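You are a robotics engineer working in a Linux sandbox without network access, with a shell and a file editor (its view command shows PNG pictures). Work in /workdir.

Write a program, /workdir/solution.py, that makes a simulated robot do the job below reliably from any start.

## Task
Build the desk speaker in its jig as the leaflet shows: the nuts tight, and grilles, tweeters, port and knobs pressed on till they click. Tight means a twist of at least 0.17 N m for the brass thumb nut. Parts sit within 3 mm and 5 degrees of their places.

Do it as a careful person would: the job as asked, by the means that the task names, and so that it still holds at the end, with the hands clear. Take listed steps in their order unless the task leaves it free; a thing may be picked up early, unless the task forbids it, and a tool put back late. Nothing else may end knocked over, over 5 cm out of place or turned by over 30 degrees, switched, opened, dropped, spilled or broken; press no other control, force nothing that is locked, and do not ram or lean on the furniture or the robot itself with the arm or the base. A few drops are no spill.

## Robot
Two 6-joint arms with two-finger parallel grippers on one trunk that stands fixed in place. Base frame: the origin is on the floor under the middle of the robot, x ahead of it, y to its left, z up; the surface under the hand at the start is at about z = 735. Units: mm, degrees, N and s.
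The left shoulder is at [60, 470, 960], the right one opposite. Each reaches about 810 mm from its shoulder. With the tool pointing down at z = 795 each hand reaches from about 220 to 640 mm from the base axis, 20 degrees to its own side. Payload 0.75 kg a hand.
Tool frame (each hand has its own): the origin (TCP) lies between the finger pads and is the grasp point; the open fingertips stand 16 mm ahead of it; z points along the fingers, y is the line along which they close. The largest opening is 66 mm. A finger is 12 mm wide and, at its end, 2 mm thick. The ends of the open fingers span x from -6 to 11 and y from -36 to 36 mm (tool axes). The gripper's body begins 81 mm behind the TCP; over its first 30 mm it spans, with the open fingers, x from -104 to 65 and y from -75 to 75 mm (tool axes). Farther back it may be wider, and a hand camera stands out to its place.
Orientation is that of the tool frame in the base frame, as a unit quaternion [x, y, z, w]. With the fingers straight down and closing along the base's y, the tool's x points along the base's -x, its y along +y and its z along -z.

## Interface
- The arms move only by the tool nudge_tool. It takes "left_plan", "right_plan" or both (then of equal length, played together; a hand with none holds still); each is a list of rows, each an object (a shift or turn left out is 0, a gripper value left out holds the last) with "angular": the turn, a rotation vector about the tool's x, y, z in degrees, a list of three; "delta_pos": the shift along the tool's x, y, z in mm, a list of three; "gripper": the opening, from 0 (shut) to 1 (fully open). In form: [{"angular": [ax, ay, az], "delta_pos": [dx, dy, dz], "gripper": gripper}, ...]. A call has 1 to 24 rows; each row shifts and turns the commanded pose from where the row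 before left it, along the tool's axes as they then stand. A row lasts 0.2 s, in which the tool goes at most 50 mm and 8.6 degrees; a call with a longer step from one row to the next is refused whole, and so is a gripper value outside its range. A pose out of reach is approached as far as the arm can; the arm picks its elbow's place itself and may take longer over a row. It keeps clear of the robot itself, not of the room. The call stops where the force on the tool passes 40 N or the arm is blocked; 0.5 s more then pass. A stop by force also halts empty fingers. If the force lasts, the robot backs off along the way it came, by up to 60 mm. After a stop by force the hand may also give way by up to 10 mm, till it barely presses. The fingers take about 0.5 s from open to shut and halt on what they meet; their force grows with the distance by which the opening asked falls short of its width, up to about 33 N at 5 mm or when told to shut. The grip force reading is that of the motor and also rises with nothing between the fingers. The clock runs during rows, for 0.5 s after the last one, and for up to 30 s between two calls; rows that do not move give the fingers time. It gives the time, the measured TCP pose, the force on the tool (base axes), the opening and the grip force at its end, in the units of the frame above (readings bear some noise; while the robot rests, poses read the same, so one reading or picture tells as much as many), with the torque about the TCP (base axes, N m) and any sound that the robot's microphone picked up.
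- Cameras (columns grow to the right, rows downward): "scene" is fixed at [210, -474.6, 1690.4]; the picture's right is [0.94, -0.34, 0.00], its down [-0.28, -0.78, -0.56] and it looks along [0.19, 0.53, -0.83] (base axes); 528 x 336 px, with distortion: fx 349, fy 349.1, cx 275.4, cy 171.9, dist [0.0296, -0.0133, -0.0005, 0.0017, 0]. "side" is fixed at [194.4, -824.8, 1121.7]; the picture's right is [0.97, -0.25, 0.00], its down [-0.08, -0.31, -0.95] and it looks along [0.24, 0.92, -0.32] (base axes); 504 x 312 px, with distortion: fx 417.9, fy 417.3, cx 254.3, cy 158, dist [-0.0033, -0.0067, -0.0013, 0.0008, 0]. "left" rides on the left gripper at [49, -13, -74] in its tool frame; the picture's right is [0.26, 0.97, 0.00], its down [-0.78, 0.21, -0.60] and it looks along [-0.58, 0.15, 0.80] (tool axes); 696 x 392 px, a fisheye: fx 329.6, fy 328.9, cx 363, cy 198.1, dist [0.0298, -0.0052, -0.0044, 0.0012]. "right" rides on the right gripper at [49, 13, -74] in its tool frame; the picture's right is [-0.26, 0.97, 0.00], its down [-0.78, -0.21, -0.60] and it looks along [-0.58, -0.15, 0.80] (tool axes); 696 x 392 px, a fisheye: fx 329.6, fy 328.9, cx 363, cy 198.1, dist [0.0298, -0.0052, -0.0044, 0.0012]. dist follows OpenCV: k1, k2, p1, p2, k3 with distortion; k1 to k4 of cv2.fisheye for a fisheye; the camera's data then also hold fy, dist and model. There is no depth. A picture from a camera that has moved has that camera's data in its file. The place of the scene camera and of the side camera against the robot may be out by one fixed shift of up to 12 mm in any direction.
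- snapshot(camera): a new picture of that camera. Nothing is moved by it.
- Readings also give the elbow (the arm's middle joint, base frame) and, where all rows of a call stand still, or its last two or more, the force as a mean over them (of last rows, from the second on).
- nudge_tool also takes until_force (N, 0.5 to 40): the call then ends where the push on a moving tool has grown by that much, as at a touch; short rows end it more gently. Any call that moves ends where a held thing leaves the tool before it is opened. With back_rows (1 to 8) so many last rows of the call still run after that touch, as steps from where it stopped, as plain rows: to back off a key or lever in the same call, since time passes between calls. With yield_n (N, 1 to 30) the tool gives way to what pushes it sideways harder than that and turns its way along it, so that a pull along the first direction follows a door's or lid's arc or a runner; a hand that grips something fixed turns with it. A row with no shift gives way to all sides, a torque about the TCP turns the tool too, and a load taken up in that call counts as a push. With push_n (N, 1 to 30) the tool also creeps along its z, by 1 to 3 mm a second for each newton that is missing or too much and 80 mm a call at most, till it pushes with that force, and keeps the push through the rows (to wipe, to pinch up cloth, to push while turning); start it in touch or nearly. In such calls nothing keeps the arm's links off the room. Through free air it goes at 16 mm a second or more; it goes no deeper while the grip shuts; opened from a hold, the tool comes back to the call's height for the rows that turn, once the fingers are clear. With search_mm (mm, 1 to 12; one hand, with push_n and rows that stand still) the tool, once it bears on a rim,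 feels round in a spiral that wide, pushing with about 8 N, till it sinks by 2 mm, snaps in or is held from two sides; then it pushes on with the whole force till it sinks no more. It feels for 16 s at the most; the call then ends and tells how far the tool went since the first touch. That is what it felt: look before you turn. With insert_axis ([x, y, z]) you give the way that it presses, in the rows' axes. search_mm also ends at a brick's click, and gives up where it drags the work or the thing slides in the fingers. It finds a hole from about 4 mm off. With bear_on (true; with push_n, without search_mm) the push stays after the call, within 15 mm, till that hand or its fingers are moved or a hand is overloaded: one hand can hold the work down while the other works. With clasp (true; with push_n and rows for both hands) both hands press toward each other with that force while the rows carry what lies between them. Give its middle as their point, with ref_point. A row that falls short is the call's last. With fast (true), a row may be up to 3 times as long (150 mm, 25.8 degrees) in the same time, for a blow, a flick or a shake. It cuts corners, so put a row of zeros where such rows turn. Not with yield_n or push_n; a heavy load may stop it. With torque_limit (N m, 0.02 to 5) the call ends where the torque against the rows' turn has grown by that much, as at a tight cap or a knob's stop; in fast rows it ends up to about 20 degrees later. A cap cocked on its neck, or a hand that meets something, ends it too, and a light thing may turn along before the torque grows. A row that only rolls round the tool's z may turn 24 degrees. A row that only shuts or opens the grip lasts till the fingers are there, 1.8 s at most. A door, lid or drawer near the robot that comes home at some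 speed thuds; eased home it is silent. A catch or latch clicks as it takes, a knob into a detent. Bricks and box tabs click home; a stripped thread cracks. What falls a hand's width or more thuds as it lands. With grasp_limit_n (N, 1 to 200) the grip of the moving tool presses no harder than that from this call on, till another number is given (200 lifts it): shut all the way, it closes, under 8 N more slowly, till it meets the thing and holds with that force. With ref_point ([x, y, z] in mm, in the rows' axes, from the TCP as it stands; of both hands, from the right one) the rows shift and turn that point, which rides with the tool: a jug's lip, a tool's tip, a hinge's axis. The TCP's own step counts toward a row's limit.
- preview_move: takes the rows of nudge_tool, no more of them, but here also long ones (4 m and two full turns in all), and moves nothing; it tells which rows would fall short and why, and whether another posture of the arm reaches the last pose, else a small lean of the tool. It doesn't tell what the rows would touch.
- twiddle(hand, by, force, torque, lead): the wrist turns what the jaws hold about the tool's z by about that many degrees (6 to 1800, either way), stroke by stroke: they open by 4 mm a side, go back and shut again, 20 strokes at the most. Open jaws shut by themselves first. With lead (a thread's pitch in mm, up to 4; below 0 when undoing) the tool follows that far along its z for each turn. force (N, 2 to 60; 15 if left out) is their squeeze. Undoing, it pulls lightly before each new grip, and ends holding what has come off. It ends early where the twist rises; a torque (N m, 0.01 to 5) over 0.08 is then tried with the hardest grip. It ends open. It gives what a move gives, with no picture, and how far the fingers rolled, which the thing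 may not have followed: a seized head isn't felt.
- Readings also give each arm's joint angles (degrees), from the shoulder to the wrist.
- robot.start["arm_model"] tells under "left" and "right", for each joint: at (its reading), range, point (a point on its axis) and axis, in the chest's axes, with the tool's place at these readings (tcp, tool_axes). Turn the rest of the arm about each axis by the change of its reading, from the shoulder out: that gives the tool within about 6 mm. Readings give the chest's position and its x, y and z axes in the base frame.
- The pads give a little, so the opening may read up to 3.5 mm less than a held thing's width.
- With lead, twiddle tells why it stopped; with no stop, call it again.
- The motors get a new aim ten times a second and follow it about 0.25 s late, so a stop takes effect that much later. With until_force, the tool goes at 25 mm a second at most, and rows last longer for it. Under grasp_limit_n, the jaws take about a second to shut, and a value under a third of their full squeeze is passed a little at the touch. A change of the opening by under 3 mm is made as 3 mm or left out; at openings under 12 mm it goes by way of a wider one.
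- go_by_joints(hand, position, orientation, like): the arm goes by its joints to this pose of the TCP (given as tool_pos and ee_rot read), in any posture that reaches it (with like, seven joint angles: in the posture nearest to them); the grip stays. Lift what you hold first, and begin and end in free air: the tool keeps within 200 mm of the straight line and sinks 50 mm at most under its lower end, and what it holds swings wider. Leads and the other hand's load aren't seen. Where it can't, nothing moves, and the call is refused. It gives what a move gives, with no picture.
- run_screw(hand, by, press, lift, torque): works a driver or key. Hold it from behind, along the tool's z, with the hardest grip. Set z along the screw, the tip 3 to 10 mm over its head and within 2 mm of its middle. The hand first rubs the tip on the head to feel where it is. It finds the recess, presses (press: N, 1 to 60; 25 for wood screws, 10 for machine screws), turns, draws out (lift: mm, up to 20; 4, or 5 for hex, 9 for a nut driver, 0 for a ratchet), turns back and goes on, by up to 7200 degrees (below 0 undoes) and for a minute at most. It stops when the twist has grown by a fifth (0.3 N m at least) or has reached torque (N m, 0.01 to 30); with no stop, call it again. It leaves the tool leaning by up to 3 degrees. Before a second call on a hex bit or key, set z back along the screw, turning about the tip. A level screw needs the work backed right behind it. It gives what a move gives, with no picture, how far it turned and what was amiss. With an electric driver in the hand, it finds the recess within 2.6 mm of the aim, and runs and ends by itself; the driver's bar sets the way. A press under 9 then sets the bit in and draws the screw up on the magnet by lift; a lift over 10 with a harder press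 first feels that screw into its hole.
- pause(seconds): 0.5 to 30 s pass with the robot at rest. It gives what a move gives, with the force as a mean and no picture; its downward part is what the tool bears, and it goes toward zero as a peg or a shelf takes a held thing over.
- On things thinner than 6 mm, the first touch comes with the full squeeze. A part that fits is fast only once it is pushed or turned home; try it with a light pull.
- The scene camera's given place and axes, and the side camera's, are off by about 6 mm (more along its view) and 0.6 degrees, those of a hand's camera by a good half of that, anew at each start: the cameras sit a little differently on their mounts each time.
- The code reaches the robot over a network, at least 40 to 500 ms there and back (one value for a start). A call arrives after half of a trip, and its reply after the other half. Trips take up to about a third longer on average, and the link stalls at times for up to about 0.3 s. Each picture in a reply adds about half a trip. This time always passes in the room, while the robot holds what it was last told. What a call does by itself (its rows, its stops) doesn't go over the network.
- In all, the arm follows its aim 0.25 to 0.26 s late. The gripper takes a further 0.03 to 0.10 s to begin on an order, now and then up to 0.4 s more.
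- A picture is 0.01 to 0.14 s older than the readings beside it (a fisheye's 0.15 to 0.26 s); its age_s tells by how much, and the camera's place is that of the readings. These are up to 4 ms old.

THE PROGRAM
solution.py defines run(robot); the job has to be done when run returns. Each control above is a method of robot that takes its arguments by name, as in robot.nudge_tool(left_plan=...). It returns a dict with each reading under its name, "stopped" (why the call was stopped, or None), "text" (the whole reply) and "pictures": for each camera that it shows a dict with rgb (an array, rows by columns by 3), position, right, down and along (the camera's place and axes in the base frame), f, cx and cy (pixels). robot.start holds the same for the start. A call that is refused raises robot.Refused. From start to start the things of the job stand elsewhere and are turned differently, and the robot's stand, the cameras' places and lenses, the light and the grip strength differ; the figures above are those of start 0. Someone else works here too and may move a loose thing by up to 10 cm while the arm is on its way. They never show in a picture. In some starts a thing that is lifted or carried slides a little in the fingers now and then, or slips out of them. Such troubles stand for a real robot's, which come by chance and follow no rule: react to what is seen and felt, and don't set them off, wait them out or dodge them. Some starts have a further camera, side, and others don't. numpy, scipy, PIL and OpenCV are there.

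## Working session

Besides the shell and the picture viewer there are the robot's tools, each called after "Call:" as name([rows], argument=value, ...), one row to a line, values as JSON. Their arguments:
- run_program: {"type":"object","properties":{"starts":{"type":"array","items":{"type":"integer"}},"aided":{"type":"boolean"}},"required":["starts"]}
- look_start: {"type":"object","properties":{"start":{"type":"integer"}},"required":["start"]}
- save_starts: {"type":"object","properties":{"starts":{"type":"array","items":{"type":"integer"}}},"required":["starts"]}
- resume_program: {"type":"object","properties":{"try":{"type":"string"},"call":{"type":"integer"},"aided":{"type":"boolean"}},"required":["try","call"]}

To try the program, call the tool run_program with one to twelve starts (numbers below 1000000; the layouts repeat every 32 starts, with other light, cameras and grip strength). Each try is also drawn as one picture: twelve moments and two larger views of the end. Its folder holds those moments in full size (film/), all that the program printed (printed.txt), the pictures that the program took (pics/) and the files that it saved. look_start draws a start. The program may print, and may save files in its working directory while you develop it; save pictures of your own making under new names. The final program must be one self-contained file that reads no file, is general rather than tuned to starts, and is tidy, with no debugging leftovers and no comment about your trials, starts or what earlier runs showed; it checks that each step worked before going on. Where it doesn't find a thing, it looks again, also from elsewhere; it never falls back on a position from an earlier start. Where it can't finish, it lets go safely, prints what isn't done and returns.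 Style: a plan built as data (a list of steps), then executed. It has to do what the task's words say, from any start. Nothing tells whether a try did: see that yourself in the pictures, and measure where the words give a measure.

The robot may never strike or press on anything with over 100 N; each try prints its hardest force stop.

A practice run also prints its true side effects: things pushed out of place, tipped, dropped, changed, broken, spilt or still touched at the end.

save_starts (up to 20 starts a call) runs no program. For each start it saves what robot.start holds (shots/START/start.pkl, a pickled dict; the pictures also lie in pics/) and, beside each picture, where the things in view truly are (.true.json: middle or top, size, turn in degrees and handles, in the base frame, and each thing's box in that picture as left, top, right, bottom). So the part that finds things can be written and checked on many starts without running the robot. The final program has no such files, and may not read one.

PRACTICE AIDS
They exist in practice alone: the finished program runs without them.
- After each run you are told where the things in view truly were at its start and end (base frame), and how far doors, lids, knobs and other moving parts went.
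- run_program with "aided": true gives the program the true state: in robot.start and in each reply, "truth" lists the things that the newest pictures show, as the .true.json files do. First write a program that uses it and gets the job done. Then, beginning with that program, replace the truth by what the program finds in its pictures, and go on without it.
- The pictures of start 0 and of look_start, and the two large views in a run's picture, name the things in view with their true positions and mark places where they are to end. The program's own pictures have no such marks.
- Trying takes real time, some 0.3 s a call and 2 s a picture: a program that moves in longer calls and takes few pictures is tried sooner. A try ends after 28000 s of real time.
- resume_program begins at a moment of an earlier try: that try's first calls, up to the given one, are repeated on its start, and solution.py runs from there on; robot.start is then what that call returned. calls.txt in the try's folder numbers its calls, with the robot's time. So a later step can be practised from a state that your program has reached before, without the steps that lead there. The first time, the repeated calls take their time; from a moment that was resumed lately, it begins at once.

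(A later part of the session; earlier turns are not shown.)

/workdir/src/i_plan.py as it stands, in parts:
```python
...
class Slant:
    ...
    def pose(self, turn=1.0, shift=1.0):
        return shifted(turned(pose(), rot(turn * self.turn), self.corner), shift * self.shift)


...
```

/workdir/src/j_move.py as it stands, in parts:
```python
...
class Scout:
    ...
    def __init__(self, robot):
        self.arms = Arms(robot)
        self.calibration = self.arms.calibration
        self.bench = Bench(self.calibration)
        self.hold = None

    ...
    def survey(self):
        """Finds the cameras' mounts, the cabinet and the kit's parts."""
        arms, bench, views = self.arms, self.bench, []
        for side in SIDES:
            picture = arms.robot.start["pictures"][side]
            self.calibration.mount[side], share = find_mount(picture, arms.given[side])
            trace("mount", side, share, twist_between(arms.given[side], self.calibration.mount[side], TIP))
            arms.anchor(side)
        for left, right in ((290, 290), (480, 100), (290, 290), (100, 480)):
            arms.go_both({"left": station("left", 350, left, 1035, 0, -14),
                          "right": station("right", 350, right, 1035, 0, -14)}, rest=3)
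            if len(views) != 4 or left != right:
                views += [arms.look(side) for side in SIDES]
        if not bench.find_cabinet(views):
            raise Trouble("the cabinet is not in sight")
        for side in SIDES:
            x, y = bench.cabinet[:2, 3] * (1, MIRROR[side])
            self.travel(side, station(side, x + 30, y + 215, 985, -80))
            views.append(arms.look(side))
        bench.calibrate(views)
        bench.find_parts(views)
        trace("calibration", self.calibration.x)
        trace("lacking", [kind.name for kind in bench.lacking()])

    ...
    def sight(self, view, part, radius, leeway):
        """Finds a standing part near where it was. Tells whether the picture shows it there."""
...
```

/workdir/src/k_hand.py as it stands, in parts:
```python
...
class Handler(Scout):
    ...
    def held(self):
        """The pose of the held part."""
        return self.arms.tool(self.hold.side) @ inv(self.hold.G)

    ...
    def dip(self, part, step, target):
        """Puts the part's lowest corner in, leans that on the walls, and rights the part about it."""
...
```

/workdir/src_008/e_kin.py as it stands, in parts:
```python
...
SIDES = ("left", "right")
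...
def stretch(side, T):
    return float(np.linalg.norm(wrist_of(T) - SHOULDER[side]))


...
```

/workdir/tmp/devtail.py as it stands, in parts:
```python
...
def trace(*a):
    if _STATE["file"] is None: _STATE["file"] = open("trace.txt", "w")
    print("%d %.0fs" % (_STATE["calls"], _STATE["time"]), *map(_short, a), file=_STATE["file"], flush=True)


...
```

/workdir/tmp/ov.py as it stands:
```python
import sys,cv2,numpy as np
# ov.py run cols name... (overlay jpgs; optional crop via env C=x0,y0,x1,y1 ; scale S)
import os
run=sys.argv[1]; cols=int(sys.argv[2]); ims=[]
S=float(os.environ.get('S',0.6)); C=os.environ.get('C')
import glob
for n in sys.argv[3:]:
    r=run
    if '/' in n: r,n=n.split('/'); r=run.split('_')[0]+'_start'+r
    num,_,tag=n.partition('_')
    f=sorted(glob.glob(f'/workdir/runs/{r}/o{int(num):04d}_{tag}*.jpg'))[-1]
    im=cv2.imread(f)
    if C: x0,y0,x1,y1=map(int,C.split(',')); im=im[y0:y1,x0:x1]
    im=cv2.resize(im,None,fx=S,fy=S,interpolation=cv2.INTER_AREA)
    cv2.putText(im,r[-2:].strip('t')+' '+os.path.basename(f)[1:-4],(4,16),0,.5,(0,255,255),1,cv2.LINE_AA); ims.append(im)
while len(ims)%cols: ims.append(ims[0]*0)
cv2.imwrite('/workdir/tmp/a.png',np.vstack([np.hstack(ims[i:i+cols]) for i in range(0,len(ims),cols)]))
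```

View /workdir/tmp/a.png

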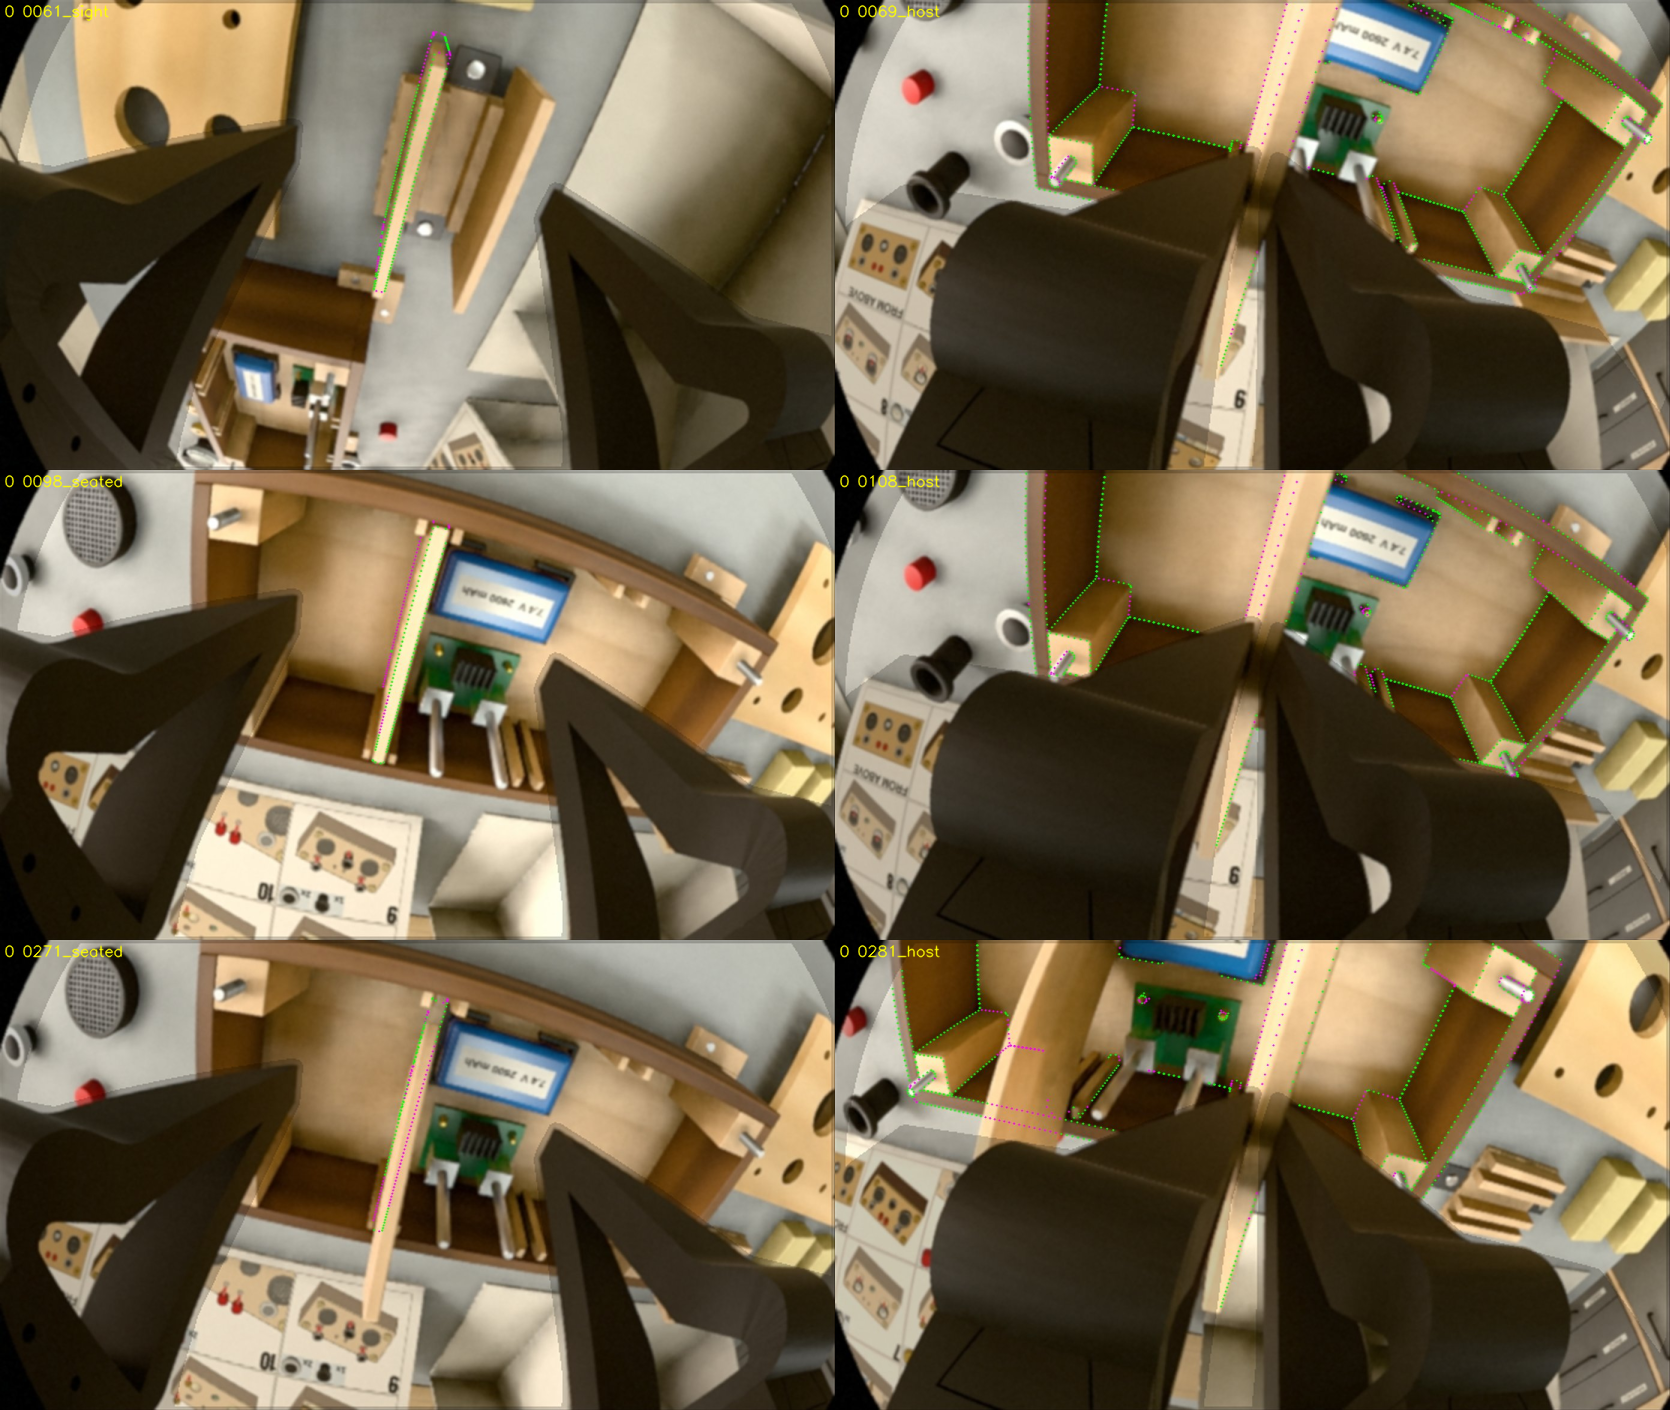

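```bash
cd /workdir; cat > tmp/ct.py <<'E'
"""ct.py run_start [from [to]] : compact trace"""
import sys,re
r=sys.argv[1]; a=int(sys.argv[2]) if len(sys.argv)>2 else 0; b=int(sys.argv[3]) if len(sys.argv)>3 else 10**9
out=[];cur=''
def nums(s): return [float(x) for x in re.findall(r'-?\d+\.?\d*',s)]
def f(v): return ' '.join(('%.1f'%x).replace('-0.0','0').replace('0.0','0') if abs(x)<.05 else ('%.1f'%x if abs(x)<100 else '%.0f'%x) for x in v)
for l in open(f'/workdir/runs/{r}/trace.txt'):
    m=re.match(r'(\d+) (\d+)s (.*)',l)
    if not m: continue
    c,t,s=int(m[1]),m[2],m[3]
    if not a<=c<=b: continue
    w=s.split()[0]; n=nums(s)
    if w in('places','kind','calibrate','calibration','mount','cabinet','host','down','lean') or 'go_by_j' in s and w=='SAID': continue
    if w=='feed': cur+=' f%.0f/%.0f'%(n[0],n[3]); continue
    if w=='scrub': cur+=' s%.0f'%n[3]; continue
    if w=='held':
        big=max(map(abs,n[2:8]))>2 or (n[8]>n[0]+.12)
        if big: cur+=' held(%.2f %s)'%((n[8],f(n[9:])) if n[8]>n[0]+.12 else (n[0],f(n[2:8])))
        continue
    if w=='line': cur+=' L'; continue
    if w=='shut': cur+=' shut%.1f'%n[0]; continue
    if w=='sight': cur+=' sight(q%.2f %s)'%(n[2],f(n[3:6]+n[8:])); continue
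    if w=='dipped': cur+=' dip(%s)'%f(n[:3]); continue
    if w=='press': cur+=' p%.0f/%.1f'%(n[0],n[3]); continue
    if w=='stroke': cur+=' st(%.1f %.2f)'%(n[0],n[1]); continue
    if w=='tighten': cur+=' t%.0f/%.2f'%(n[0],n[1]); continue
    if w=='seated': cur+=' seat(q%.2f %s)'%(n[2],f(n[3:])); continue
    if w=='CHECK': continue
    s=re.sub(r'(-?\d+\.\d)\d',r'\1',s)
    if w=='LEG': out.append(cur); cur='%d %ss %s'%(c,t,s[4:150])
    else: cur+=' |%d %s|'%(c,s[:150])
out.append(cur); print('\n'.join(x for x in out if x))
E
for s in 5 17; do echo == $s; python3 tmp/ct.py 013_start$s | cut -c1-900; done
```

```text
== 5
 |18 lacking []|
18 30s battery 47.1 set_down left 0 0 [392.6 128.3 735.0] -32.9 [365.6 140.0 735.0] 30.0 sight(q0.51 1.8 -1.3 0.1 -0.1) shut36.3 f4/4 f-0/0 f-4/-0
31 86s battery 41.5 lay_in left 40 0 [367.5 138.1 735.0] 29.7 [504.6 30.1 743.1] -85.1 sight(q0.64 0.3 0.7 -0.2 0) shut36.0 |40 SAID nudge_tool None left hand out of reach, approached as far as the arm can: row 3 (row 3: the arm can't take that pose from this posture; short by | f22/22 f18/19 f15/15 f11/12 f7/8 f3/4 f-1/1 f-4/0 |53 TROUBLE battery the left arm was stopped on its way|
53 123s battery 41.5 lay_in left 40 0 [367.7 138.8 734.9] 29.8 [504.6 30.1 743.1] -85.1 sight(q0.64 2.6 -1.5 0.5 -0.7) shut36.0 |62 SAID nudge_tool None left hand out of reach, approached as far as the arm can: row 3 (row 3: the arm can't take that pose from this posture; short by | f22/22 f18/18 f14/13 f9/10 f6/6 f2/3 f-2/-0 f-4/-0 |75 TROUBLE battery the left arm was stopped on its way|
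75 160s battery 41.5 lay_in left 40 0 [370.6 137.5 735.2] 29.1 [504.6 30.1 743.1] -85.1 sight(q0.63 2.3 -0.8 0.3 -0.6) shut36.1 |84 SAID nudge_tool None left hand out of reach, approached as far as the arm can: row 3 (row 3: the arm can't take that pose from this posture; short by | f21/22 f17/18 f14/15 f10/11 f7/8 f3/4 f-0/0 f-4/-0 |97 TROUBLE battery the left arm was stopped on its way|
97 197s divider 5.3 lay_in left 40 0 [596.3 288.3 740.0] -89.5 [530.9 -11.7 743.1] 0.4 |99 SAID nudge_tool None left hand out of reach, approached as far as the arm can: row 10 (row 10: the arm can't take that pose from this posture; short b| |99 TROUBLE divider the left arm was stopped on its way|
99 202s divider 5.3 lay_in left 40 0 [596.3 288.3 740.0] -89.5 [530.9 -11.7 743.1] 0.4 |101 SAID nudge_tool None left hand out of reach, approached as far as the arm can: row 1 (row 1: the arm can't take that pose from this posture; short by | |101 TROUBLE divider the left arm was stopped on its way|
101 203s divider 5.3 lay_in left 40 0 [596.3 288.3 740.0] -89.5 [530.9 -11.7 743.1] 0.4 |103 SAID nudge_tool None left hand out of reach, approached as far as the arm can: row 1 (row 1: the arm can't take that pose from this posture; short by | |103 TROUBLE divider the left arm was stopped on its way|
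103 205s divider 5.3 lay_in left 40 0 [596.3 288.3 740.0] -89.5 [530.9 -11.7 743.1] 0.4 sight(q0.67 0.6 0 -0.7 -0.3) shut4.9 |112 SAID nudge_tool None left hand out of reach, approached as far as the arm can: row 10 (row 10: joint 4 at its end (1 is at the shoulder); short by 22.| f21/21 f16/16 f11/12 f7/8 f4/3 f-2/0 f-4/0 |124 TROUBLE divider the left arm was stopped on its way|
124 242s divider 1.5 lay_in left 8 0 [596.7 290.7 740.0] -89.8 [530.3 72.3 743.1] 0.4 sight(q0.58 0 3.2 1.6 0.2) shut4.9 |133 SAID nudge_tool None left hand out of reach, approached as far as the arm can: row 8 (row 8: joint 4 at its end (1 is at the shoulder); short by 11.0 | held(0.50 -3.3 -0.5 -0.4 1.5 14.5 -0.6) f16/19 f10/9 f5/4 f-0/1 f-3/1 |144 TROUBLE divider the left arm was stopped on its way|
144 275s divider 1.5 lay_in left 8 0 [596.9 292.5 740.0] -89.5 [530.3 72.3 743.1] 0.4 sight(q0.63 -1.0 7.1 -0.1 0.3) shut4.8 |153 SAID nudge_tool None left hand out of reach, approached as far as the arm can: row 8 (row 8: joint 4 at its end (1 is at the shoulder); short by 21.0 | f18/18 f14/14 f10/10 f6/7 f2/3 f-2/-0 f-4/-0 |165 TROUBLE divider the left arm was stopped on its way|
165 308s divider 1.5 lay_in left 8 0 [595.9 299.7 740.0] -89.2 [530.3 72.3 743.1] 0.4 sight(q0.60 -0.1 11.3 0.3 0.1) shut4.9 |174 SAID nudge_tool None left hand out of reach, approached as far as the arm can: row 8 (row 8: joint 4 at its end (1 is at the shoulder); short by 22.0 | f20/20 f15/14 f10/10 f6/6 f2/2 f-3/-1 f-4/-1 |186 TROUBLE divider the left arm was stopped on its way|
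186 341s divider 1.5 lay_in left 8 0 [595.9 310.7 740.0] -89.1 [530.3 72.3 743.1] 0.4 sight(q0.63 -0.1 -16.4 1.2 0.1) shut4.9 |195 SAID nudge_tool None left hand out of reach, approached as far as the arm can: row 8 (row 8: joint 4 at its end (1 is at the shoulder); short by 20.0 | held(0.55 -5.2 -0.4 1.8 0.9 1.3 1.7) f17/18 f14/14 f9/12 s14 s11 s8 f3/2 f-3/-1 f-4/-1 |210 TROUBLE divider the left arm was stopped on its way|
210 382s pad 1.4 lay_in left 8 0 [609.3 475.5 735.0] 7.4 [529.9 114.8 743.1] 0.1 |212 SAID nudge_tool None left hand out of reach, approached as far as the arm can: row 8 (row 8: joint 4 at its end (1 is at the shoulder); short by 4.0 m| |212 TROUBLE pad the left arm was stopped on its way|
212 386s pad 1.4 lay_in left 8 0 [609.3 475.5 735.0] 7.4 [529.9 114.8 743.1] 0.1 |214 SAID nudge_tool None left hand out of reach, approached as far as the arm can: row 4 (row 4: joint 4 at its end (1 is at the shoulder); short by 7.0 m| |214 TROUBLE pad the left arm was stopped on its way|
214 388s pad 1.4 lay_in left 8 0 [609.3 475.5 735.0] 7.4 [529.9 114.8 743.1] 0.1 |216 SAID nudge_tool None left hand out of reach, approached as far as the arm can: row 3 (row 3: joint 4 at its end (1 is at the shoulder); short by 3.0 m| |216 TROUBLE pad the left arm was stopped on its way|
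216 390s pad 1.4 lay_in left 8 0 [609.3 475.5 735.0] 7.4 [529.9 114.8 743.1] 0.1 |218 SAID nudge_tool None left hand out of reach, approached as far as the arm can: row 3 (row 3: joint 4 at its end (1 is at the shoulder); short by 8.0 m| |218 TROUBLE pad the left arm was stopped on its way|
218 393s baffle 10.2 lay_in left 30 0 [458.4 356.2 755.0] -89.6 [530.6 30.3 804.0] -89.5 sight(q0.85 -0.5 4.6 -0.2 0) shut31.4 |226 SAID nudge_tool stopped in row 5 (left hand): the held thing left the tool; the commanded pose is now the measured one stopped in row 5 (left hand): t| |226 LOST baffle it slipped out of the fingers| |229 SAID nudge_tool None left hand out of reach, approached as far as the arm can: row 10 (row 10: joint 4 at its end (1 is at the shoulder); short by 4.0| |231 SAID nudge_tool None left hand out of reach, approached as far as the arm can: row 3 (row 3: joint 4 at its end (1 is at the shoulder); short by 10.0 |
== 17
 |18 lacking ['nut']|
18 31s battery 46.9 set_down right 8 0 [400.2 -64.3 735.0] 52.9 [390.5 -40.0 735.0] -0.0 sight(q0.51 1.6 0.9 0.3 -0.4) shut36.1 f4/2 f-2/0
29 82s battery 40.9 lay_in left 40 0 [392.2 -37.3 735.0] 0.3 [504.5 32.6 743.1] -85.3 sight(q0.61 0.5 -2.1 -0.2 -0.5) shut36.1 held(0.34 0.7 0.5 -1.4 0.2 -2.2 -0.4) L L f9/11 f7/11 s10 s12 s11 s12 s9 s12 s9 s12 s10 s13 L f11/12 f8/12 s11 s13 s11 s13 s11 s14 s11 s14 s11 s14 L L f10/13 s10 f6/9 s8 s11 s9 s11 s8 s12 s8 s12 s8 s12 held(0.73 1.0 -0.5 -2.0 0 2.2 0.1) f22/21 f17/16 f12/12 f7/8 f3/3 f-1/2 |102 TROUBLE battery it does not go in|
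102 229s battery 40.8 lay_in left 40 0 [392.6 -39.4 734.9] -0.0 [504.5 32.6 743.1] -85.3 sight(q0.68 3.6 -1.2 0.4 -0.2) shut36.1 held(0.36 0.7 0.4 -1.3 0.3 -2.6 -0.5) L L f9/12 s11 s14 s11 s14 s10 s15 s11 s14 s11 s14 L L f9/12 s11 s14 s11 s13 s11 s14 s10 f6/9 s8 s11 s9 s11 s8 s11 s8 s12 s6 f2/4 dip(3.9 1.8 6.1) f2/6 s6 s7 s5 s7 s6 s6 s7 s5 s6 s7 L L f9/12 s10 s12 s10 s12 s10 s13 s9 f5/8 s7 s9 s8 s10 s7 s10 s8 s11 s4 f2/5 dip(5.0 1.8 8.0) f3/8 s5 f0/5 s4 s5 s4 s5 s4 s4 s5 s4 s4 s5 held(0.72 0.6 -0.3 -1.6 0 4.0 0.4) f23/21 f17/16 f11/12 f8/7 f2/3 f-2/2 |217 TROUBLE battery it does not go in|
217 464s battery 40.8 lay_in left 40 0 [396.5 -40.6 735.1] -0.1 [504.5 32.6 743.1] -85.3 sight(q0.68 2.1 -2.3 0.6 0.1) shut36.1 held(0.41 1.7 -0.3 -3.1 0.2 -1.1 -0.2) L L f10/12 f7/12 s12 s13 s11 s13 s10 s14 s10 s14 s10 s14 L f13/13 f9/12 s12 s13 s12 s14 s10 f6/10 s9 s11 s9 s11 s8 s11 s8 s11 s8 s11 L f11/12 f7/11 s12 s13 s11 s13 s10 s13 s10 s13 s10 s13 f19/19 f15/15 f10/10 f6/6 f2/2 f-3/2 |291 TROUBLE battery it does not go in|
291 612s amplifier 4.3 lay_in left 24 0 [410.4 109.0 735.0] -48.6 [561.5 32.9 743.1] -29.7 sight(q0.62 -1.6 -0.2 1.8 -0.2) shut4.6 L L f9/10 f5/4 f-1/0 f-2/-0 seat(q0.54 -0.4 0.1 0.8 -0.5 -0.6 0.4)
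311 645s divider 4.9 lay_in left 32 0 [597.1 289.9 740.0] -89.7 [530.7 -9.2 743.1] 0.3 sight(q0.80 -0.4 -0.1 0 -0.2) shut4.9 L f60/62 f57/54 f56/57 dip(-2.9 0 54.5) f50/54 f45/46 f32/31 f17/22 f8/8 f4/5 f0/2 f-2/2 seat(q0.47 -1.5 0.4 0.9 0.5 0 -0.6)
339 694s divider 6.3 lay_in left 32 0 [641.1 290.1 740.0] -89.7 [530.2 74.7 743.1] 0.3 sight(q0.81 -0.1 -2.0 -1.2 -0.1) shut4.9 held(0.46 8.3 -1.1 -4.9 2.6 8.6 -7.2) L L L f62/62 f57/58 f56/55 dip(-2.5 -1.9 54.9) f50/53 f45/49 f45/46 held(0.52 8.1 -0.4 -4.4 0.8 4.3 -5.0) L held(0.40 -2.7 -0.9 -0.5 1.6 -2.3 -0.1) L L f61/61 f57/56 f56/55 dip(-1.6 -0.8 54.8) f50/52 f45/46 held(0.59 0.4 -0.6 -2.9 1.1 7.0 -4.1) L L held(0.55 -1.6 -0.6 -0.7 1.1 -2.2 0) L held(0.40 -1.5 -0.8 -0.7 1.6 -2.5 -0.3) L f61/61 f56/55 f56/56 dip(-2.1 0.9 54.9) f50/50 f45/48 held(0.64 1.4 -0.5 -1.2 0.3 4.9 -3.5) held(0.62 -0.8 0.1 -2.5 -2.0 3.4 1.8) f21/20 f15/15 f11/9 f5/7 f2/6 |403 TROUBLE divider it does not go in|
403 796s divider 6.4 lay_in left 32 0 [640.7 290.8 740.0] -89.8 [530.2 74.7 743.1] 0.3 sight(q0.23 -9.3 8.0 -1.9 -0.5) |405 LOST divider it is not where it was|
```

```bash
cd /workdir; cat > tmp/q1.py <<'E'
exec(open('/workdir/tmp/dev.py').read())
L=pickle.load(open('/workdir/runs/013_start5/log.pkl','rb'))
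st=L[0]['start']
print([ (j['range']) for j in st['arm_model']['left']['joints']] if 'joints' in st['arm_model']['left'] else st['arm_model']['left'])
calls=[c for c in L if 'name' in c]
for i in (39,40,98,99,101,111,112,132,133,211,212,214):
    c=calls[i-1]; r=c.get('reply')
    odd=[l for l in r['text'].split('\n') if 'reach' in l or 'allow' in l]
    T=pose(r['left_tool_pos'],Rotation.from_quat(r['left_ee_rot']).as_matrix())
    print(i,c['name'],len(c['kw'].get('left_plan',[])),r['left_joint angles'],round(stretch('left',T),1),r['left_tool_pos'],' '.join(odd)[60:420])
E
python3 tmp/q1.py; grep calibration runs/013_start5/trace.txt runs/013_start17/trace.txt runs/013_start3/trace.txt | cut -c1-260
```

```text
{'at': [52.97, 21.38, 0.0, 71.69, 0.13, 87.85, 52.7], 'range': [[-175.0, 175.0], [-104.0, 70.0], [0.0, 0.0], [2.0, 178.0], [-175.0, 175.0], [-105.0, 126.0], [-175.0, 175.0]], 'point': [[60.0, 470.0, -48.0], [60.0, 470.0, 0.0], [60.0, 470.0, 0.0], [159.3, 338.4, 257.7], [279.5, 179.0, 246.9], [339.7, 99.3, 241.6], [338.5, 100.5, 136.9]], 'axis': [[0.0, 0.0, -1.0], [0.7983, 0.6022, 0.0], [0.0, 0.0, 0.0], [0.7983, 0.6022, 0.0], [-0.6014, 0.7972, 0.0536], [0.7982, 0.6023, -0.0023], [0.0115, -0.0115, 0.9999]], 'slides': [False, False, False, False, False, False, False], 'tcp': [337.4, 101.6, 41.9], 'tool_axes': [[-0.9999, 0.0037, 0.0108], [0.0039, 0.9999, 0.0114], [-0.0107, 0.0115, -0.9999]]}
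39 nudge_tool 11 [49.9, 26.9, 0.0, 106.2, -60.9, 9.4, 75.6] 409.7 [430.6, 74.4, 849.4] .0]
40 nudge_tool 11 [46.7, 28.2, 0.0, 104.0, -3.4, 5.0, 10.3] 417.9 [439.1, 68.4, 848.2] w 3 (row 3: the arm can't take that pose from this posture; short by 7.0 mm and 5.0 degrees) left joints allow a turn about the tool's z of: [190.0, -180.0]
98 nudge_tool 5 [64.8, 33.2, 0.0, 96.8, -49.7, 60.4, 120.3] 444.5 [370.4, 122.0, 836.0] 0]
99 nudge_tool 11 [30.3, 19.7, 0.0, 122.3, -121.0, 2.4, 121.6] 343.0 [468.0, 239.6, 831.6] w 10 (row 10: the arm can't take that pose from this posture; short by 12.0 mm and 3.0 degrees) left joints allow a turn about the tool's z of: [340.0, -60.0]
101 nudge_tool 12 [29.4, 19.7, 0.0, 122.1, -123.9, 1.2, 122.6] 344.0 [469.9, 243.3, 831.7] w 1 (row 1: the arm can't take that pose from this posture; short by 4.0 mm and 1.0 degrees) left joints allow a turn about the tool's z of: [340.0, -100.0]
111 nudge_tool 6 [4.5, 43.8, 0.0, 63.4, -141.6, -74.7, 81.4] 544.2 [591.7, 308.3, 887.1] 0]
112 nudge_tool 16 [36.3, 29.8, 0.0, 90.5, -175.8, -17.1, 171.4] 466.4 [536.7, 114.1, 892.5] w 10 (row 10: joint 4 at its end (1 is at the shoulder); short by 22.0 mm and 6.0 degrees) left joints allow a turn about the tool's z of: [340.0, 0.0]
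132 nudge_tool 6 [13.9, 46.8, 0.0, 49.6, -174.4, -83.1, 101.9] 572.5 [598.7, 316.4, 890.1] 0]
133 nudge_tool 16 [27.1, 38.9, 0.0, 64.0, -175.3, -67.2, 155.4] 542.3 [552.8, 200.9, 892.1] w 8 (row 8: joint 4 at its end (1 is at the shoulder); short by 11.0 mm and 4.0 degrees) left joints allow a turn about the tool's z of: [330.0, -20.0]
211 nudge_tool 2 [13.3, 47.6, 0.0, 59.9, -173.2, -70.0, 101.5] 551.9 [596.8, 320.3, 829.7] 0]
212 nudge_tool 20 [7.7, 39.3, 0.0, 75.3, -175.4, -57.3, 136.6] 513.3 [590.6, 384.4, 832.9] w 8 (row 8: joint 4 at its end (1 is at the shoulder); short by 4.0 mm and 4.0 degrees) left joints allow a turn about the tool's z of: [310.0, -30.0]
214 nudge_tool 14 [5.7, 37.7, 0.0, 78.3, -175.4, -54.6, 146.2] 505.2 [589.4, 403.8, 833.2] w 4 (row 4: joint 4 at its end (1 is at the shoulder); short by 7.0 mm and 7.0 degrees) left joints allow a turn about the tool's z of: [320.0, -30.0]
runs/013_start5/trace.txt:18 30s calibration [1.32 -0.21 0.43 -3.08 -0.05 0.69 0.01 -0.02 -0.41 0.15 -0.17 0.01 -1.09 -0.34 0.35 3.00 -0.62 -3.51 0.00 -0.00 -0.35 0.09 -0.27 -0.08 530.6 30.3 0.44]
runs/013_start17/trace.txt:18 31s calibration [-0.69 0.08 0.23 2.12 -0.79 -1.05 -0.01 -0.00 -0.31 -0.19 -0.05 -0.02 -0.49 -0.06 0.07 1.93 -1.05 1.68 -0.02 -0.00 -0.32 0.09 -0.05 0.04 530.5 32.7 0.30]
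runs/013_start3/trace.txt:18 31s calibration [-0.19 0.36 -0.36 1.49 -0.59 2.07 0.01 0.02 -0.16 0.16 0.03 0.06 2.00 0.32 0.28 -3.60 -3.29 -1.61 0.00 -0.01 -0.22 -0.02 -0.08 -0.04 484.3 32.8 0.30]
```

```bash
cd /workdir; cat > tmp/q2.py <<'E'
exec(open('/workdir/tmp/dev.py').read())
rows=[]
for f in sorted(glob.glob('/workdir/runs/*/log.pkl')):
    L=pickle.load(open(f,'rb'))
    for i,c in enumerate(L):
        r=c.get('reply') if isinstance(c,dict) else None
        if not r or 'left_joint angles' not in r: continue
        for s in SIDES:
            e=r[s+'_joint angles'][3]
            if e<38: rows.append((e,f.split('/')[-2],i,s,c['name'],'reach' in r['text'], ' '.join(l for l in r['text'].split('\n') if 'reach' in l)[70:200]))
rows.sort(); print(len(rows))
for r in rows[:6]+[r for r in rows if r[5]][:6]: print(r)
E
python3 tmp/q2.py; for s in 3 16 7; do echo == $s; python3 tmp/ct.py 013_start$s | cut -c1-620; done
```

```text
309
(18.8, '013_start3', 277, 'left', 'nudge_tool', False, '')
(18.8, '013_start3', 281, 'left', 'nudge_tool', False, '')
(19.3, '013_start3', 228, 'left', 'nudge_tool', False, '')
(20.0, '013_start3', 205, 'left', 'nudge_tool', False, '')
(20.1, '013_start3', 283, 'left', 'nudge_tool', False, '')
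(20.3, '013_start3', 279, 'left', 'nudge_tool', False, '')
== 3
 |18 lacking []|
18 31s battery 3.4 lay_in left 16 0 [323.9 41.8 735.0] -1.6 [458.3 32.7 743.1] -88.0 sight(q0.56 1.4 -0.2 0.6 0.1) shut36.0 L L f11/12 f8/6 f2/3 dip(-1.0 0.1 1.7) f-2/-1 seat(q0.53 -0.1 -0.1 0.1 2.0 2.6 0.2)
41 103s amplifier 9.0 set_down right 0 0 [295.8 -141.3 735.0] -20.8 [344.3 -40.0 735.0] 0.0 sight(q0.74 -0.7 -0.2 -0.1 -0.4) shut46.9 f4/4 f-0/1 f-4/1
55 134s amplifier 3.3 lay_in left 24 0 [345.0 -37.9 735.0] -0.1 [515.3 33.0 743.1] 0.3 sight(q0.55 3.2 0.2 0.5 0) shut46.9 L L f8/8 f4/6 f1/1 f-2/1 seat(q0.57 -1.3 -0.2 1.3 0.3 -1.1 0.1)
76 174s divider 3.5 lay_in left 24 0 [552.4 290.4 740.0] -89.7 [484.6 -9.2 743.1] 0.3 sight(q0.67 -0.5 1.9 1.2 -0.1) shut4.9 L held(0.49 -0.9 0.7 0.9 -2.7 -0.8 1.0) L held(0.58 6.0 -1.1 -3.0 4.5 11.3 -6.4) L L f63/65 f60/60 f56/55 dip(-2.7 -2.0 54.6) f50/50 f45/46 held(0.49 4.6 -0.5 -2.1 1.6 4.0 -4.0) held(0.51 4.6 -0.4 -1.0 1.7 5.2 -3.0) L L L f63/63 f59/59 f56/54 dip(-3.8 -2.1 54.5) f50/45 f45/44 held(0.62 -4.2 -0.3 -3.2 0 3.5 -3.0) L L f62/62 f58/58 f56/56 dip(-2.8 -0.8 54.7) f50/52 f45/46 f32/36 f18/30 s31 s31 s31 s31 s31 s31 s31 s31 s31 s31 |140 SAID nudge_tool None left hand out of reach, approached as far 
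140 286s divider 3.2 lay_in right 24 0 [485.6 -8.1 789.4] 0.9 [484.6 -9.2 743.1] 0.3 sight(q0.15 -0.1 12.6 0 2.0) |144 LOST divider it is not where it was| |147 SAID nudge_tool None heard: thud| |148 look for divider [297.2 412.6 957.2] False [570.4 493.9 735.0]| |151 look for divider [297.2 412.6 957.2] False [570.4 493.9 735.0]| |154 look for divider [334.3 472.8 734.3] True [242.8 450.6 734.6]|
154 312s divider 3.4 lay_in left 24 0 [596.4 290.6 740.0] -89.7 [484.6 -9.2 743.1] 0.3 sight(q0.73 -0.6 2.1 0.9 0) shut4.9 held(0.39 0.7 -0.6 -0.4 2.8 -1.1 -0.7) L held(0.31 0.2 -0.7 -0.6 2.7 -0.8 -0.8) L L held(0.55 -1.5 0.5 -0.4 -2.7 -4.8 2.2) L f61/61 f56/58 f56/57 dip(-1.3 -1.8 57.4) f53/56 f45/50 s48 f45/49 f45/43 f29/39 s36 f22/36 s35 s36 s35 s36 s36 s36 s35 s36 s34 s38 L L f64/67 f56/56 dip(-4.2 -1.2 54.3) f50/42 f45/49 f45/45 f31/40 s38 f24/36 s35 s36 s35 s37 s35 s38 s35 s37 s35 s37 L L f63/60 f56/57 dip(-4.7 -2.0 54.3) f50/42 f45/44 f30/37 s35 f21/35 s35 s34 s34 s42 s35 s34 s34 s33 f19/34 s33 s34 s33 s35
276 545s divider 3.4 lay_in left 24 0 [596.0 291.3 740.0] -89.5 [484.6 -9.2 743.1] 0.3 sight(q0.18 9.2 -12.1 1.6 -0.3) |278 LOST divider it is not where it was| |281 look for divider [596.0 291.3 740.0] False [242.8 450.6 734.6]| |284 look for divider [596.0 291.3 740.0] False [242.8 450.6 734.6]| |287 look for divider [534.3 252.8 734.3] False [242.8 450.6 734.6]| |290 look for divider [534.3 472.8 734.3] False [242.8 450.6 734.6]| |293 look for divider [334.3 252.8 734.3] False [242.8 450.6 734.6]| |296 look for divider [534.3 32.8 734.3] False [242.8 450.6 734.6]| |299 look for divider [334.3 472.8 734.3] Fals
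315 619s divider 2.3 lay_in left 0 0 [242.8 450.6 734.6] -90.0 [484.1 74.8 743.1] 0.3 sight(q0.18 3.8 2.1 -0.5 0.5) |318 LOST divider it is not where it was| |321 look for divider [242.8 450.6 734.6] False [570.4 493.9 735.0]| |323 SAID nudge_tool None left hand out of reach, approached as far as the arm can: row 6 (row 6: the arm would meet the robot's body; short by 3.0 mm and |
323 636s pad 7.1 set_down left 0 0 [552.3 391.9 735.0] -4.3 [294.3 40.0 735.0] -90.0 |324 REFUSED go_by_joints it found no way there; nothing moved| |324 TROUBLE pad go_by_joints was refused: it found no way there; nothing moved|
324 636s pad 7.1 set_down left 0 0 [552.3 391.9 735.0] -4.3 [294.3 40.0 735.0] -90.0 |325 REFUSED go_by_joints it found no way there; nothing moved| |325 TROUBLE pad go_by_joints was refused: it found no way there; nothing moved|
325 636s pad 7.1 set_down left 0 0 [552.3 391.9 735.0] -4.3 [294.3 40.0 735.0] -90.0 |326 REFUSED go_by_joints it found no way there; nothing moved| |326 TROUBLE pad go_by_joints was refused: it found no way there; nothing moved|
326 636s pad 7.1 set_down left 0 0 [552.3 391.9 735.0] -4.3 [294.3 40.0 735.0] -90.0 |327 REFUSED go_by_joints it found no way there; nothing moved| |327 TROUBLE pad go_by_joints was refused: it found no way there; nothing moved|
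327 636s pad 0.5 lay_in left 0 0 [552.3 391.9 735.0] -4.3 [483.9 117.3 743.1] 0.3 |328 REFUSED go_by_joints it found no way there; nothing moved| |328 TROUBLE pad go_by_joints was refused: it found no way there; nothing moved|
328 636s pad 0.5 lay_in left 0 0 [552.3 391.9 735.0] -4.3 [483.9 117.3 743.1] 0.3 |329 REFUSED go_by_joints it found no way there; nothing moved| |329 TROUBLE pad go_by_joints was refused: it found no way there; nothing moved|
329 636s pad 0.5 lay_in left 0 0 [552.3 391.9 735.0] -4.3 [483.9 117.3 743.1] 0.3 |330 REFUSED go_by_joints it found no way there; nothing moved| |330 TROUBLE pad go_by_joints was refused: it found no way there; nothing moved|
330 636s pad 0.5 lay_in left 0 0 [552.3 391.9 735.0] -4.3 [483.9 117.3 743.1] 0.3 |331 REFUSED go_by_joints it found no way there; nothing moved| |331 TROUBLE pad go_by_joints was refused: it found no way there; nothing moved|
331 636s baffle 8.5 lay_in left 16 0 [412.1 361.5 755.0] -89.6 [484.3 32.8 804.0] -89.7 |332 REFUSED go_by_joints it found no way there; nothing moved| |332 TROUBLE baffle go_by_joints was refused: it found no way there; nothing moved|
332 636s baffle 8.5 lay_in left 16 0 [412.1 361.5 755.0] -89.6 [484.3 32.8 804.0] -89.7 |333 REFUSED go_by_joints it found no way there; nothing moved| |333 TROUBLE baffle go_by_joints was refused: it found no way there; nothing moved|
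333 636s baffle 8.5 lay_in left 16 0 [412.1 361.5 755.0] -89.6 [484.3 32.8 804.0] -89.7 |334 REFUSED go_by_joints it found no way there; nothing moved| |334 TROUBLE baffle go_by_joints was refused: it found no way there; nothing moved|
334 636s baffle 8.5 lay_in left 16 0 [412.1 361.5 755.0] -89.6 [484.3 32.8 804.0] -89.7 |335 REFUSED go_by_joints it found no way there; nothing moved| |335 TROUBLE baffle go_by_joints was refused: it found no way there; nothing moved| |336 REFUSED go_by_joints it found no way there; nothing moved|
== 16
 |18 lacking []|
18 33s battery 4.1 lay_in right 16 0 [356.0 42.4 735.0] -6.0 [452.9 -72.7 743.1] 87.8 sight(q0.71 0 0.2 0.6 0) shut36.2 L L f8/7 f2/3 dip(-1.1 0.7 1.9) f-2/-1 seat(q0.65 -0.3 -0.8 -0.1 -1.6 0.4 0.3)
40 103s amplifier 4.8 lay_in right -10 0 [335.0 -34.8 735.0] 74.3 [509.9 -73.1 743.1] 179.5 sight(q0.05 -21.6 -8.8 0 4.8) |43 LOST amplifier it is not where it was| |46 look for amplifier [335.0 -34.8 735.0] True [286.1 -70.6 734.7]|
46 112s amplifier 4.5 lay_in right -10 0 [286.1 -70.6 734.7] 64.2 [509.9 -73.1 743.1] 179.5 sight(q0.65 0.2 0.2 -0.5 0.2) shut46.8 L L f9/11 f6/8 f3/4 f-0/2 seat(q0.65 -0.3 -0.5 -1.3 0.2 0.2 -0.2)
65 149s divider 12.5 lay_in left 24 0 [592.6 182.9 740.0] -90.5 [479.2 -30.9 743.1] -0.4 sight(q0.81 -2.1 1.5 -0.2 0.2) shut5.0 L f63/63 f58/54 f56/56 dip(-2.5 -1.1 54.9) f50/48 f45/43 f28/25 f11/8 f3/4 f-0/1 f-2/-1 seat(q0.69 -1.8 -1.8 3.6 -2.2 3.3 0.6)
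92 204s divider 2.1 lay_in right 16 0 [475.8 -33.9 746.8] 0.4 [478.6 -114.9 743.1] -0.4 sight(q0.68 -4.5 0.1 0.3 -0.8) shut4.8 held(0.71 -4.1 0.2 0.4 -0.3 -2.0 0.7) L L f62/62 f58/56 f56/57 dip(-0.8 0.8 54.7) f50/50 f45/45 f32/32 f18/17 f8/9 f4/5 f1/5 seat(q0.75 -3.3 -0.8 3.3 -1.5 1.0 -0.2) |120 TROUBLE divider it sits askew|
120 256s divider 0.2 lay_in right 0 0 [474.8 -116.4 746.4] -0.5 [478.6 -114.9 743.1] -0.4 sight(q0.65 1.5 -0.1 2.2 0.1) shut4.8 held(0.95 -0.2 -0.7 10.3 -1.0 -1.9 0) L L f62/63 f59/58 f56/57 dip(-2.2 2.9 56.3) f52/53 f45/45 f30/31 f17/16 f8/11 s7 f2/2 f-2/-3 seat(q0.68 -1.7 -0.8 3.7 -1.6 1.6 -0.2)
149 304s divider 4.3 lay_in left 32 0 [548.6 183.3 740.0] -90.5 [479.2 -30.9 743.1] -0.4 sight(q0.66 -2.9 3.6 0.4 0) shut4.8 held(0.63 7.0 -0.7 0.1 3.8 9.4 -6.2) L L f62/61 f57/57 f56/56 dip(-2.6 -1.6 53.5) f45/45 held(0.59 4.9 -0.4 -5.4 1.4 4.7 -4.7) L L f64/66 f62/61 f57/56 f56/56 dip(-3.2 -2.3 54.6) f50/49 f45/46 held(0.66 3.0 -1.0 -8.0 1.2 6.4 -2.7) L held(0.67 -1.0 -1.8 -2.0 1.3 -6.0 -1.2) L L f61/59 f56/58 dip(-3.1 -1.7 55.2) f51/50 f45/47 held(0.64 0.8 0.3 -2.0 0.5 0.2 -2.7) f34/45 s44 s44 s43 f29/41 f24/34 f18/24 f8/14 s10 f5/9 s9 s10 s9 s10 s9 s10 s9 s10 s9 s9 held(0.46 -5.2 -0.3 -3.1 -3.2 -5.6 2.5) f26/
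241 484s divider 4.3 lay_in left 32 0 [545.8 186.0 740.0] -90.3 [479.2 -30.9 743.1] -0.4 sight(q0.24 -10.3 3.5 -1.5 -0.2) |243 LOST divider it is not where it was| |246 look for divider [545.8 186.0 740.0] False [509.5 -73.5 741.8]| |249 look for divider [545.8 186.0 740.0] False [509.5 -73.5 741.8]| |252 look for divider [528.9 147.1 734.3] False [509.5 -73.5 741.8]| |255 look for divider [528.9 367.1 734.3] True [667.4 321.8 734.8]|
255 509s divider 5.3 lay_in left 32 0 [667.4 321.8 734.8] 0.0 [479.2 -30.9 743.1] -0.4 sight(q0.26 -1.3 -3.2 -0.6 -0.5) shut0.0 |261 LOST divider the fingers missed it| |264 look for divider [665.0 318.6 734.8] True [733.3 318.4 734.7]|
264 527s divider 15.2 lay_in left 32 0 [733.3 318.4 734.7] -4.4 [479.2 -30.9 743.1] -0.4 sight(q0.37 -1.6 3.5 0.5 4.2) shut0.0 |270 LOST divider the fingers missed it| |273 look for divider [732.7 321.8 734.7] False [509.5 -73.5 741.8]| |276 look for divider [732.7 321.8 734.7] False [509.5 -73.5 741.8]| |279 look for divider [528.9 367.1 734.3] False [509.5 -73.5 741.8]| |282 look for divider [528.9 147.1 734.3] False [509.5 -73.5 741.8]| |285 look for divider [328.9 367.1 734.3] True [239.9 268.2 740.1]|
285 566s pad 9.5 set_down left 0 0 [545.3 293.3 735.0] 5.2 [288.9 0.0 735.0] -90.0 sight(q0.78 -1.3 0.9 0.4 0.5) shut42.2 f4/3 f-2/-0 f-4/-2
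299 596s pad 4.4 lay_in right 0 0 [287.8 -0.3 735.0] 89.8 [478.3 -157.4 743.1] -0.4 sight(q0.55 -0.5 -5.4 0.3 0.8) shut38.6 L f58/58 f53/53 f48/49 f45/43 f29/28 f14/14 f8/7 f2/2 f-2/-2 seat(q0.70 3.0 0.1 -0.2 -0.8 0.3 -0.2)
323 645s pad 6.0 lay_in left 16 0 [544.6 383.5 735.0] -14.8 [479.5 11.6 743.1] -0.4 sight(q0.74 -1.5 0.5 0 0.7) shut39.8 L f59/60 f56/55 f50/48 f44/42 f28/29 f15/12 f7/5 f1/1 f-2/1 seat(q0.73 4.1 -0.9 -0.9 0.5 -0.3 -0.1)
== 7
 |18 lacking []|
18 34s battery 2.6 lay_in left 8 0 [354.3 114.0 735.0] -2.5 [460.5 78.0 743.1] -89.2 sight(q0.52 1.2 0.2 -0.3 0) shut36.1 L L f8/6 f2/2 dip(0.8 1.2 2.7) f-2/-2 f-2/-2 seat(q0.66 0.4 0.4 0.4 1.8 2.2 0.2)
40 109s amplifier 1.4 lay_in left 8 0 [293.6 322.8 735.0] -86.0 [517.5 77.9 743.1] -30.0 sight(q0.75 0.9 -0.2 0.7 0.1) shut4.7 L L L f12/10 f6/3 f-2/-1 f-2/-1 seat(q0.64 0.6 -0.5 0.6 -0.2 -0.2 -0.3)
62 149s divider 1.6 lay_in left 8 0 [554.9 335.1 740.0] -90.1 [486.5 35.9 743.1] -0.0 sight(q0.65 -1.5 13.9 1.3 0) shut4.9 L f65/66 f61/60 f56/56 dip(-3.4 -2.8 57.5) f53/54 f50/54 f45/47 held(0.32 -1.4 0.3 0.3 -2.2 -1.3 0.1) f33/38 s36 f22/24 f8/11 s10 s5 f0/3 f-2/1 seat(q0.74 9.1 0 -33.2 3.8 6.5 1.6) |95 TROUBLE divider it sits askew|
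95 213s divider 1.6 lay_in left 8 0 [598.9 335.0 740.0] -90.1 [486.5 35.9 743.1] -0.0 sight(q0.69 -1.7 14.6 0.8 0) shut4.9 L f63/62 f58/56 f56/54 dip(0.2 1.9 57.4) f53/53 f45/46 held(0.47 -0.9 -0.7 -0.6 2.4 1.3 -0.8) f32/32 f18/29 s27 f13/27 s25 f11/25 s23 f9/23 s21 s19 f8/19 s19 s19 s17 f8/14 s12 f8/10 f5/7 f3/5 seat(q0.84 0.3 -2.1 -16.9 -0.3 -11.3 0.3) |140 TROUBLE divider it sits askew|
140 305s divider 2.3 lay_in left 16 0 [492.6 33.6 726.8] 0.3 [486.5 35.9 743.1] -0.0 sight(q0.54 -0.5 1.1 0 -0.1) |146 LOST divider the fingers came down on something| |149 look for divider [492.2 34.7 726.8] True [497.2 20.0 743.6]|
149 323s divider 2.0 lay_in left 16 0 [497.2 20.0 743.6] -15.9 [486.5 35.9 743.1] -0.0 sight(q0.22 0.7 13.6 0.1 4.6) |151 LOST divider it is not where it was| |154 look for divider [497.2 20.0 743.6] True [494.5 22.4 743.4]|
154 332s divider 1.9 lay_in left 16 0 [494.5 22.4 743.4] -13.9 [486.6 119.9 743.1] -0.0 sight(q0.19 0.2 14.3 0.1 3.4) |156 LOST divider it is not where it was| |159 look for divider [494.5 22.4 743.4] True [493.8 22.4 743.4]|
159 341s divider 1.9 lay_in left 16 0 [493.8 22.4 743.4] -14.4 [486.6 119.9 743.1] -0.0 sight(q0.26 8.2 11.2 1.1 5.0) shut6.0 L f65/66 f62/62 f58/58 f56/54 dip(-2.5 -2.0 56.1) f52/51 f45/46 f31/33 f19/24 s24 s25 s23 s25 s24 s25 s22 s25 s23 s26 L L f63/63 f58/58 f56/56 dip(-2.9 -1.8 55.3) f51/50 f45/45 f31/31 f17/23 s22 s24 s24 s25 s23 s25 s21 f8/11 s11 s12 s11 s13 s11 s13 s11 s12 s11 s13 L L f63/63 f59/59 f56/56 dip(-3.0 -1.7 54.9) f50/49 f45/46 f32/33 f19/23 s21 s24 s22 s24 s22 s24 s20 f8/12 s11 s12 s12 s14 s12 s12 s11 s13 s11 s13 held(0.66 -2.8 0.3 -13.0 2.9 9.7 -9.8) f32/33 f29/33 f26/31 s29 s28 f24/28 s28 s28
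281 609s divider 2.0 lay_in left 16 0 [503.5 33.5 743.4] -9.4 [486.6 119.9 743.1] -0.0 sight(q0.20 5.1 1.8 0.7 4.3) |283 LOST divider it is not where it was| |286 look for divider [503.5 33.5 743.4] True [505.0 17.2 743.2]|
286 616s divider 1.9 lay_in left 16 0 [505.0 17.2 743.2] -23.7 [486.6 119.9 743.1] -0.0 sight(q0.29 -6.4 13.7 -0.9 4.6) shut4.9 L f66/66 f62/62 f57/58 f56/56 dip(-2.6 -0.4 54.9) f50/53 f45/45 f31/33 f19/24 s24 s25 s24 s25 s23 s27 s23 s25 s23 s26 L L f63/64 f59/59 f56/57 dip(-2.6 -2.1 55.9) f51/51 f45/45 f31/31 f17/20 s19 s22 s20 s22 s21 s21 s18 f8/12 s12 s13 s12 s14 s12 s14 s11 s15 s12 s14 L L f63/63 f58/59 f56/56 dip(-2.3 -0.5 55.7) f51/52 f45/44 f30/29 f15/19 s18 s20 s18 s20 s18 s21 s17 f8/12
```

```bash
cd /workdir; ls runs/013_start3 | grep -E "o00[789]" | tr '\n' ' '; ls runs/013_start16 | grep -E "o00[6789]|o01[0-6]" | tr '\n' ' '; ls runs/013_start7 | grep -E "o00[6789]" | tr '\n' ' ';  ls runs/013_start17 | grep -E "o03[1-5]" | tr '\n' ' '; grep -E "^(8[0-9]|9[0-2]) .*(held|line)" runs/013_start3/trace.txt | cut -c1-170
```

```text
o0076_host.jpg o0076_seated.jpg o0078_sight.jpg o0086_host.jpg o0088_host.jpg o0090_host.jpg o0092_host.jpg o0065_host.jpg o0065_seated.jpg o0069_sight.jpg o0077_host.jpg o0092_host.jpg o0092_seated.jpg o0095_sight.jpg o0103_host.jpg o0105_host.jpg o0120_host.jpg o0120_seated.jpg o0122_sight.jpg o0130_host.jpg o0132_host.jpg o0149_host.jpg o0149_seated.jpg o0152_sight.jpg o0160_host.jpg o0162_host.jpg o0062_host.jpg o0062_seated.jpg o0064_sight.jpg o0072_host.jpg o0095_host.jpg o0095_seated.jpg o0097_sight.jpg o0311_host.jpg o0311_seated.jpg o0313_sight.jpg o0321_host.jpg o0339_host.jpg o0339_seated.jpg o0341_sight.jpg o0349_host.jpg o0351_host.jpg o0353_host.jpg 86 195s held divider 0.30 0 [0.00 0.00 -0.00 0.00 0.00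 0.00] 0.42 [2.41 -1.20 -2.25 4.51 -1.34 -1.53]
86 195s line up [0.35 4.21 -2.86 4.33 1.39 0.96]
88 197s held divider 0.49 39 [-0.86 0.65 0.87 -2.69 -0.82 1.00] 0.53 [-1.35 0.65 1.04 -2.44 -2.79 1.49]
88 197s line up [-1.42 -3.87 1.33 -2.90 0.64 -0.20]
90 200s held divider 0.35 28 [0.22 -0.73 -0.42 2.94 -0.29 -0.41] 0.58 [5.98 -1.13 -3.02 4.47 11.3 -6.44]
90 200s line up [15.7 4.79 5.38 7.10 -11.0 -4.01]
92 202s held divider 0.30 0 [-0.00 0.00 0.00 0.00 0.00 0.00] 0.33 [-0.52 0.71 -0.30 -2.05 3.88 2.87]
92 202s line up [-0.00 0.31 -0.30 0.33 -0.01 -0.07]
```

```bash
cd /workdir; S=0.55 C=200,0,1200,784 python3 tmp/ov.py 013_start3 3 86 88 92 16/77 16/160 17/321 7/64 7/72 7/95_seated
```

```text
(no output)
```

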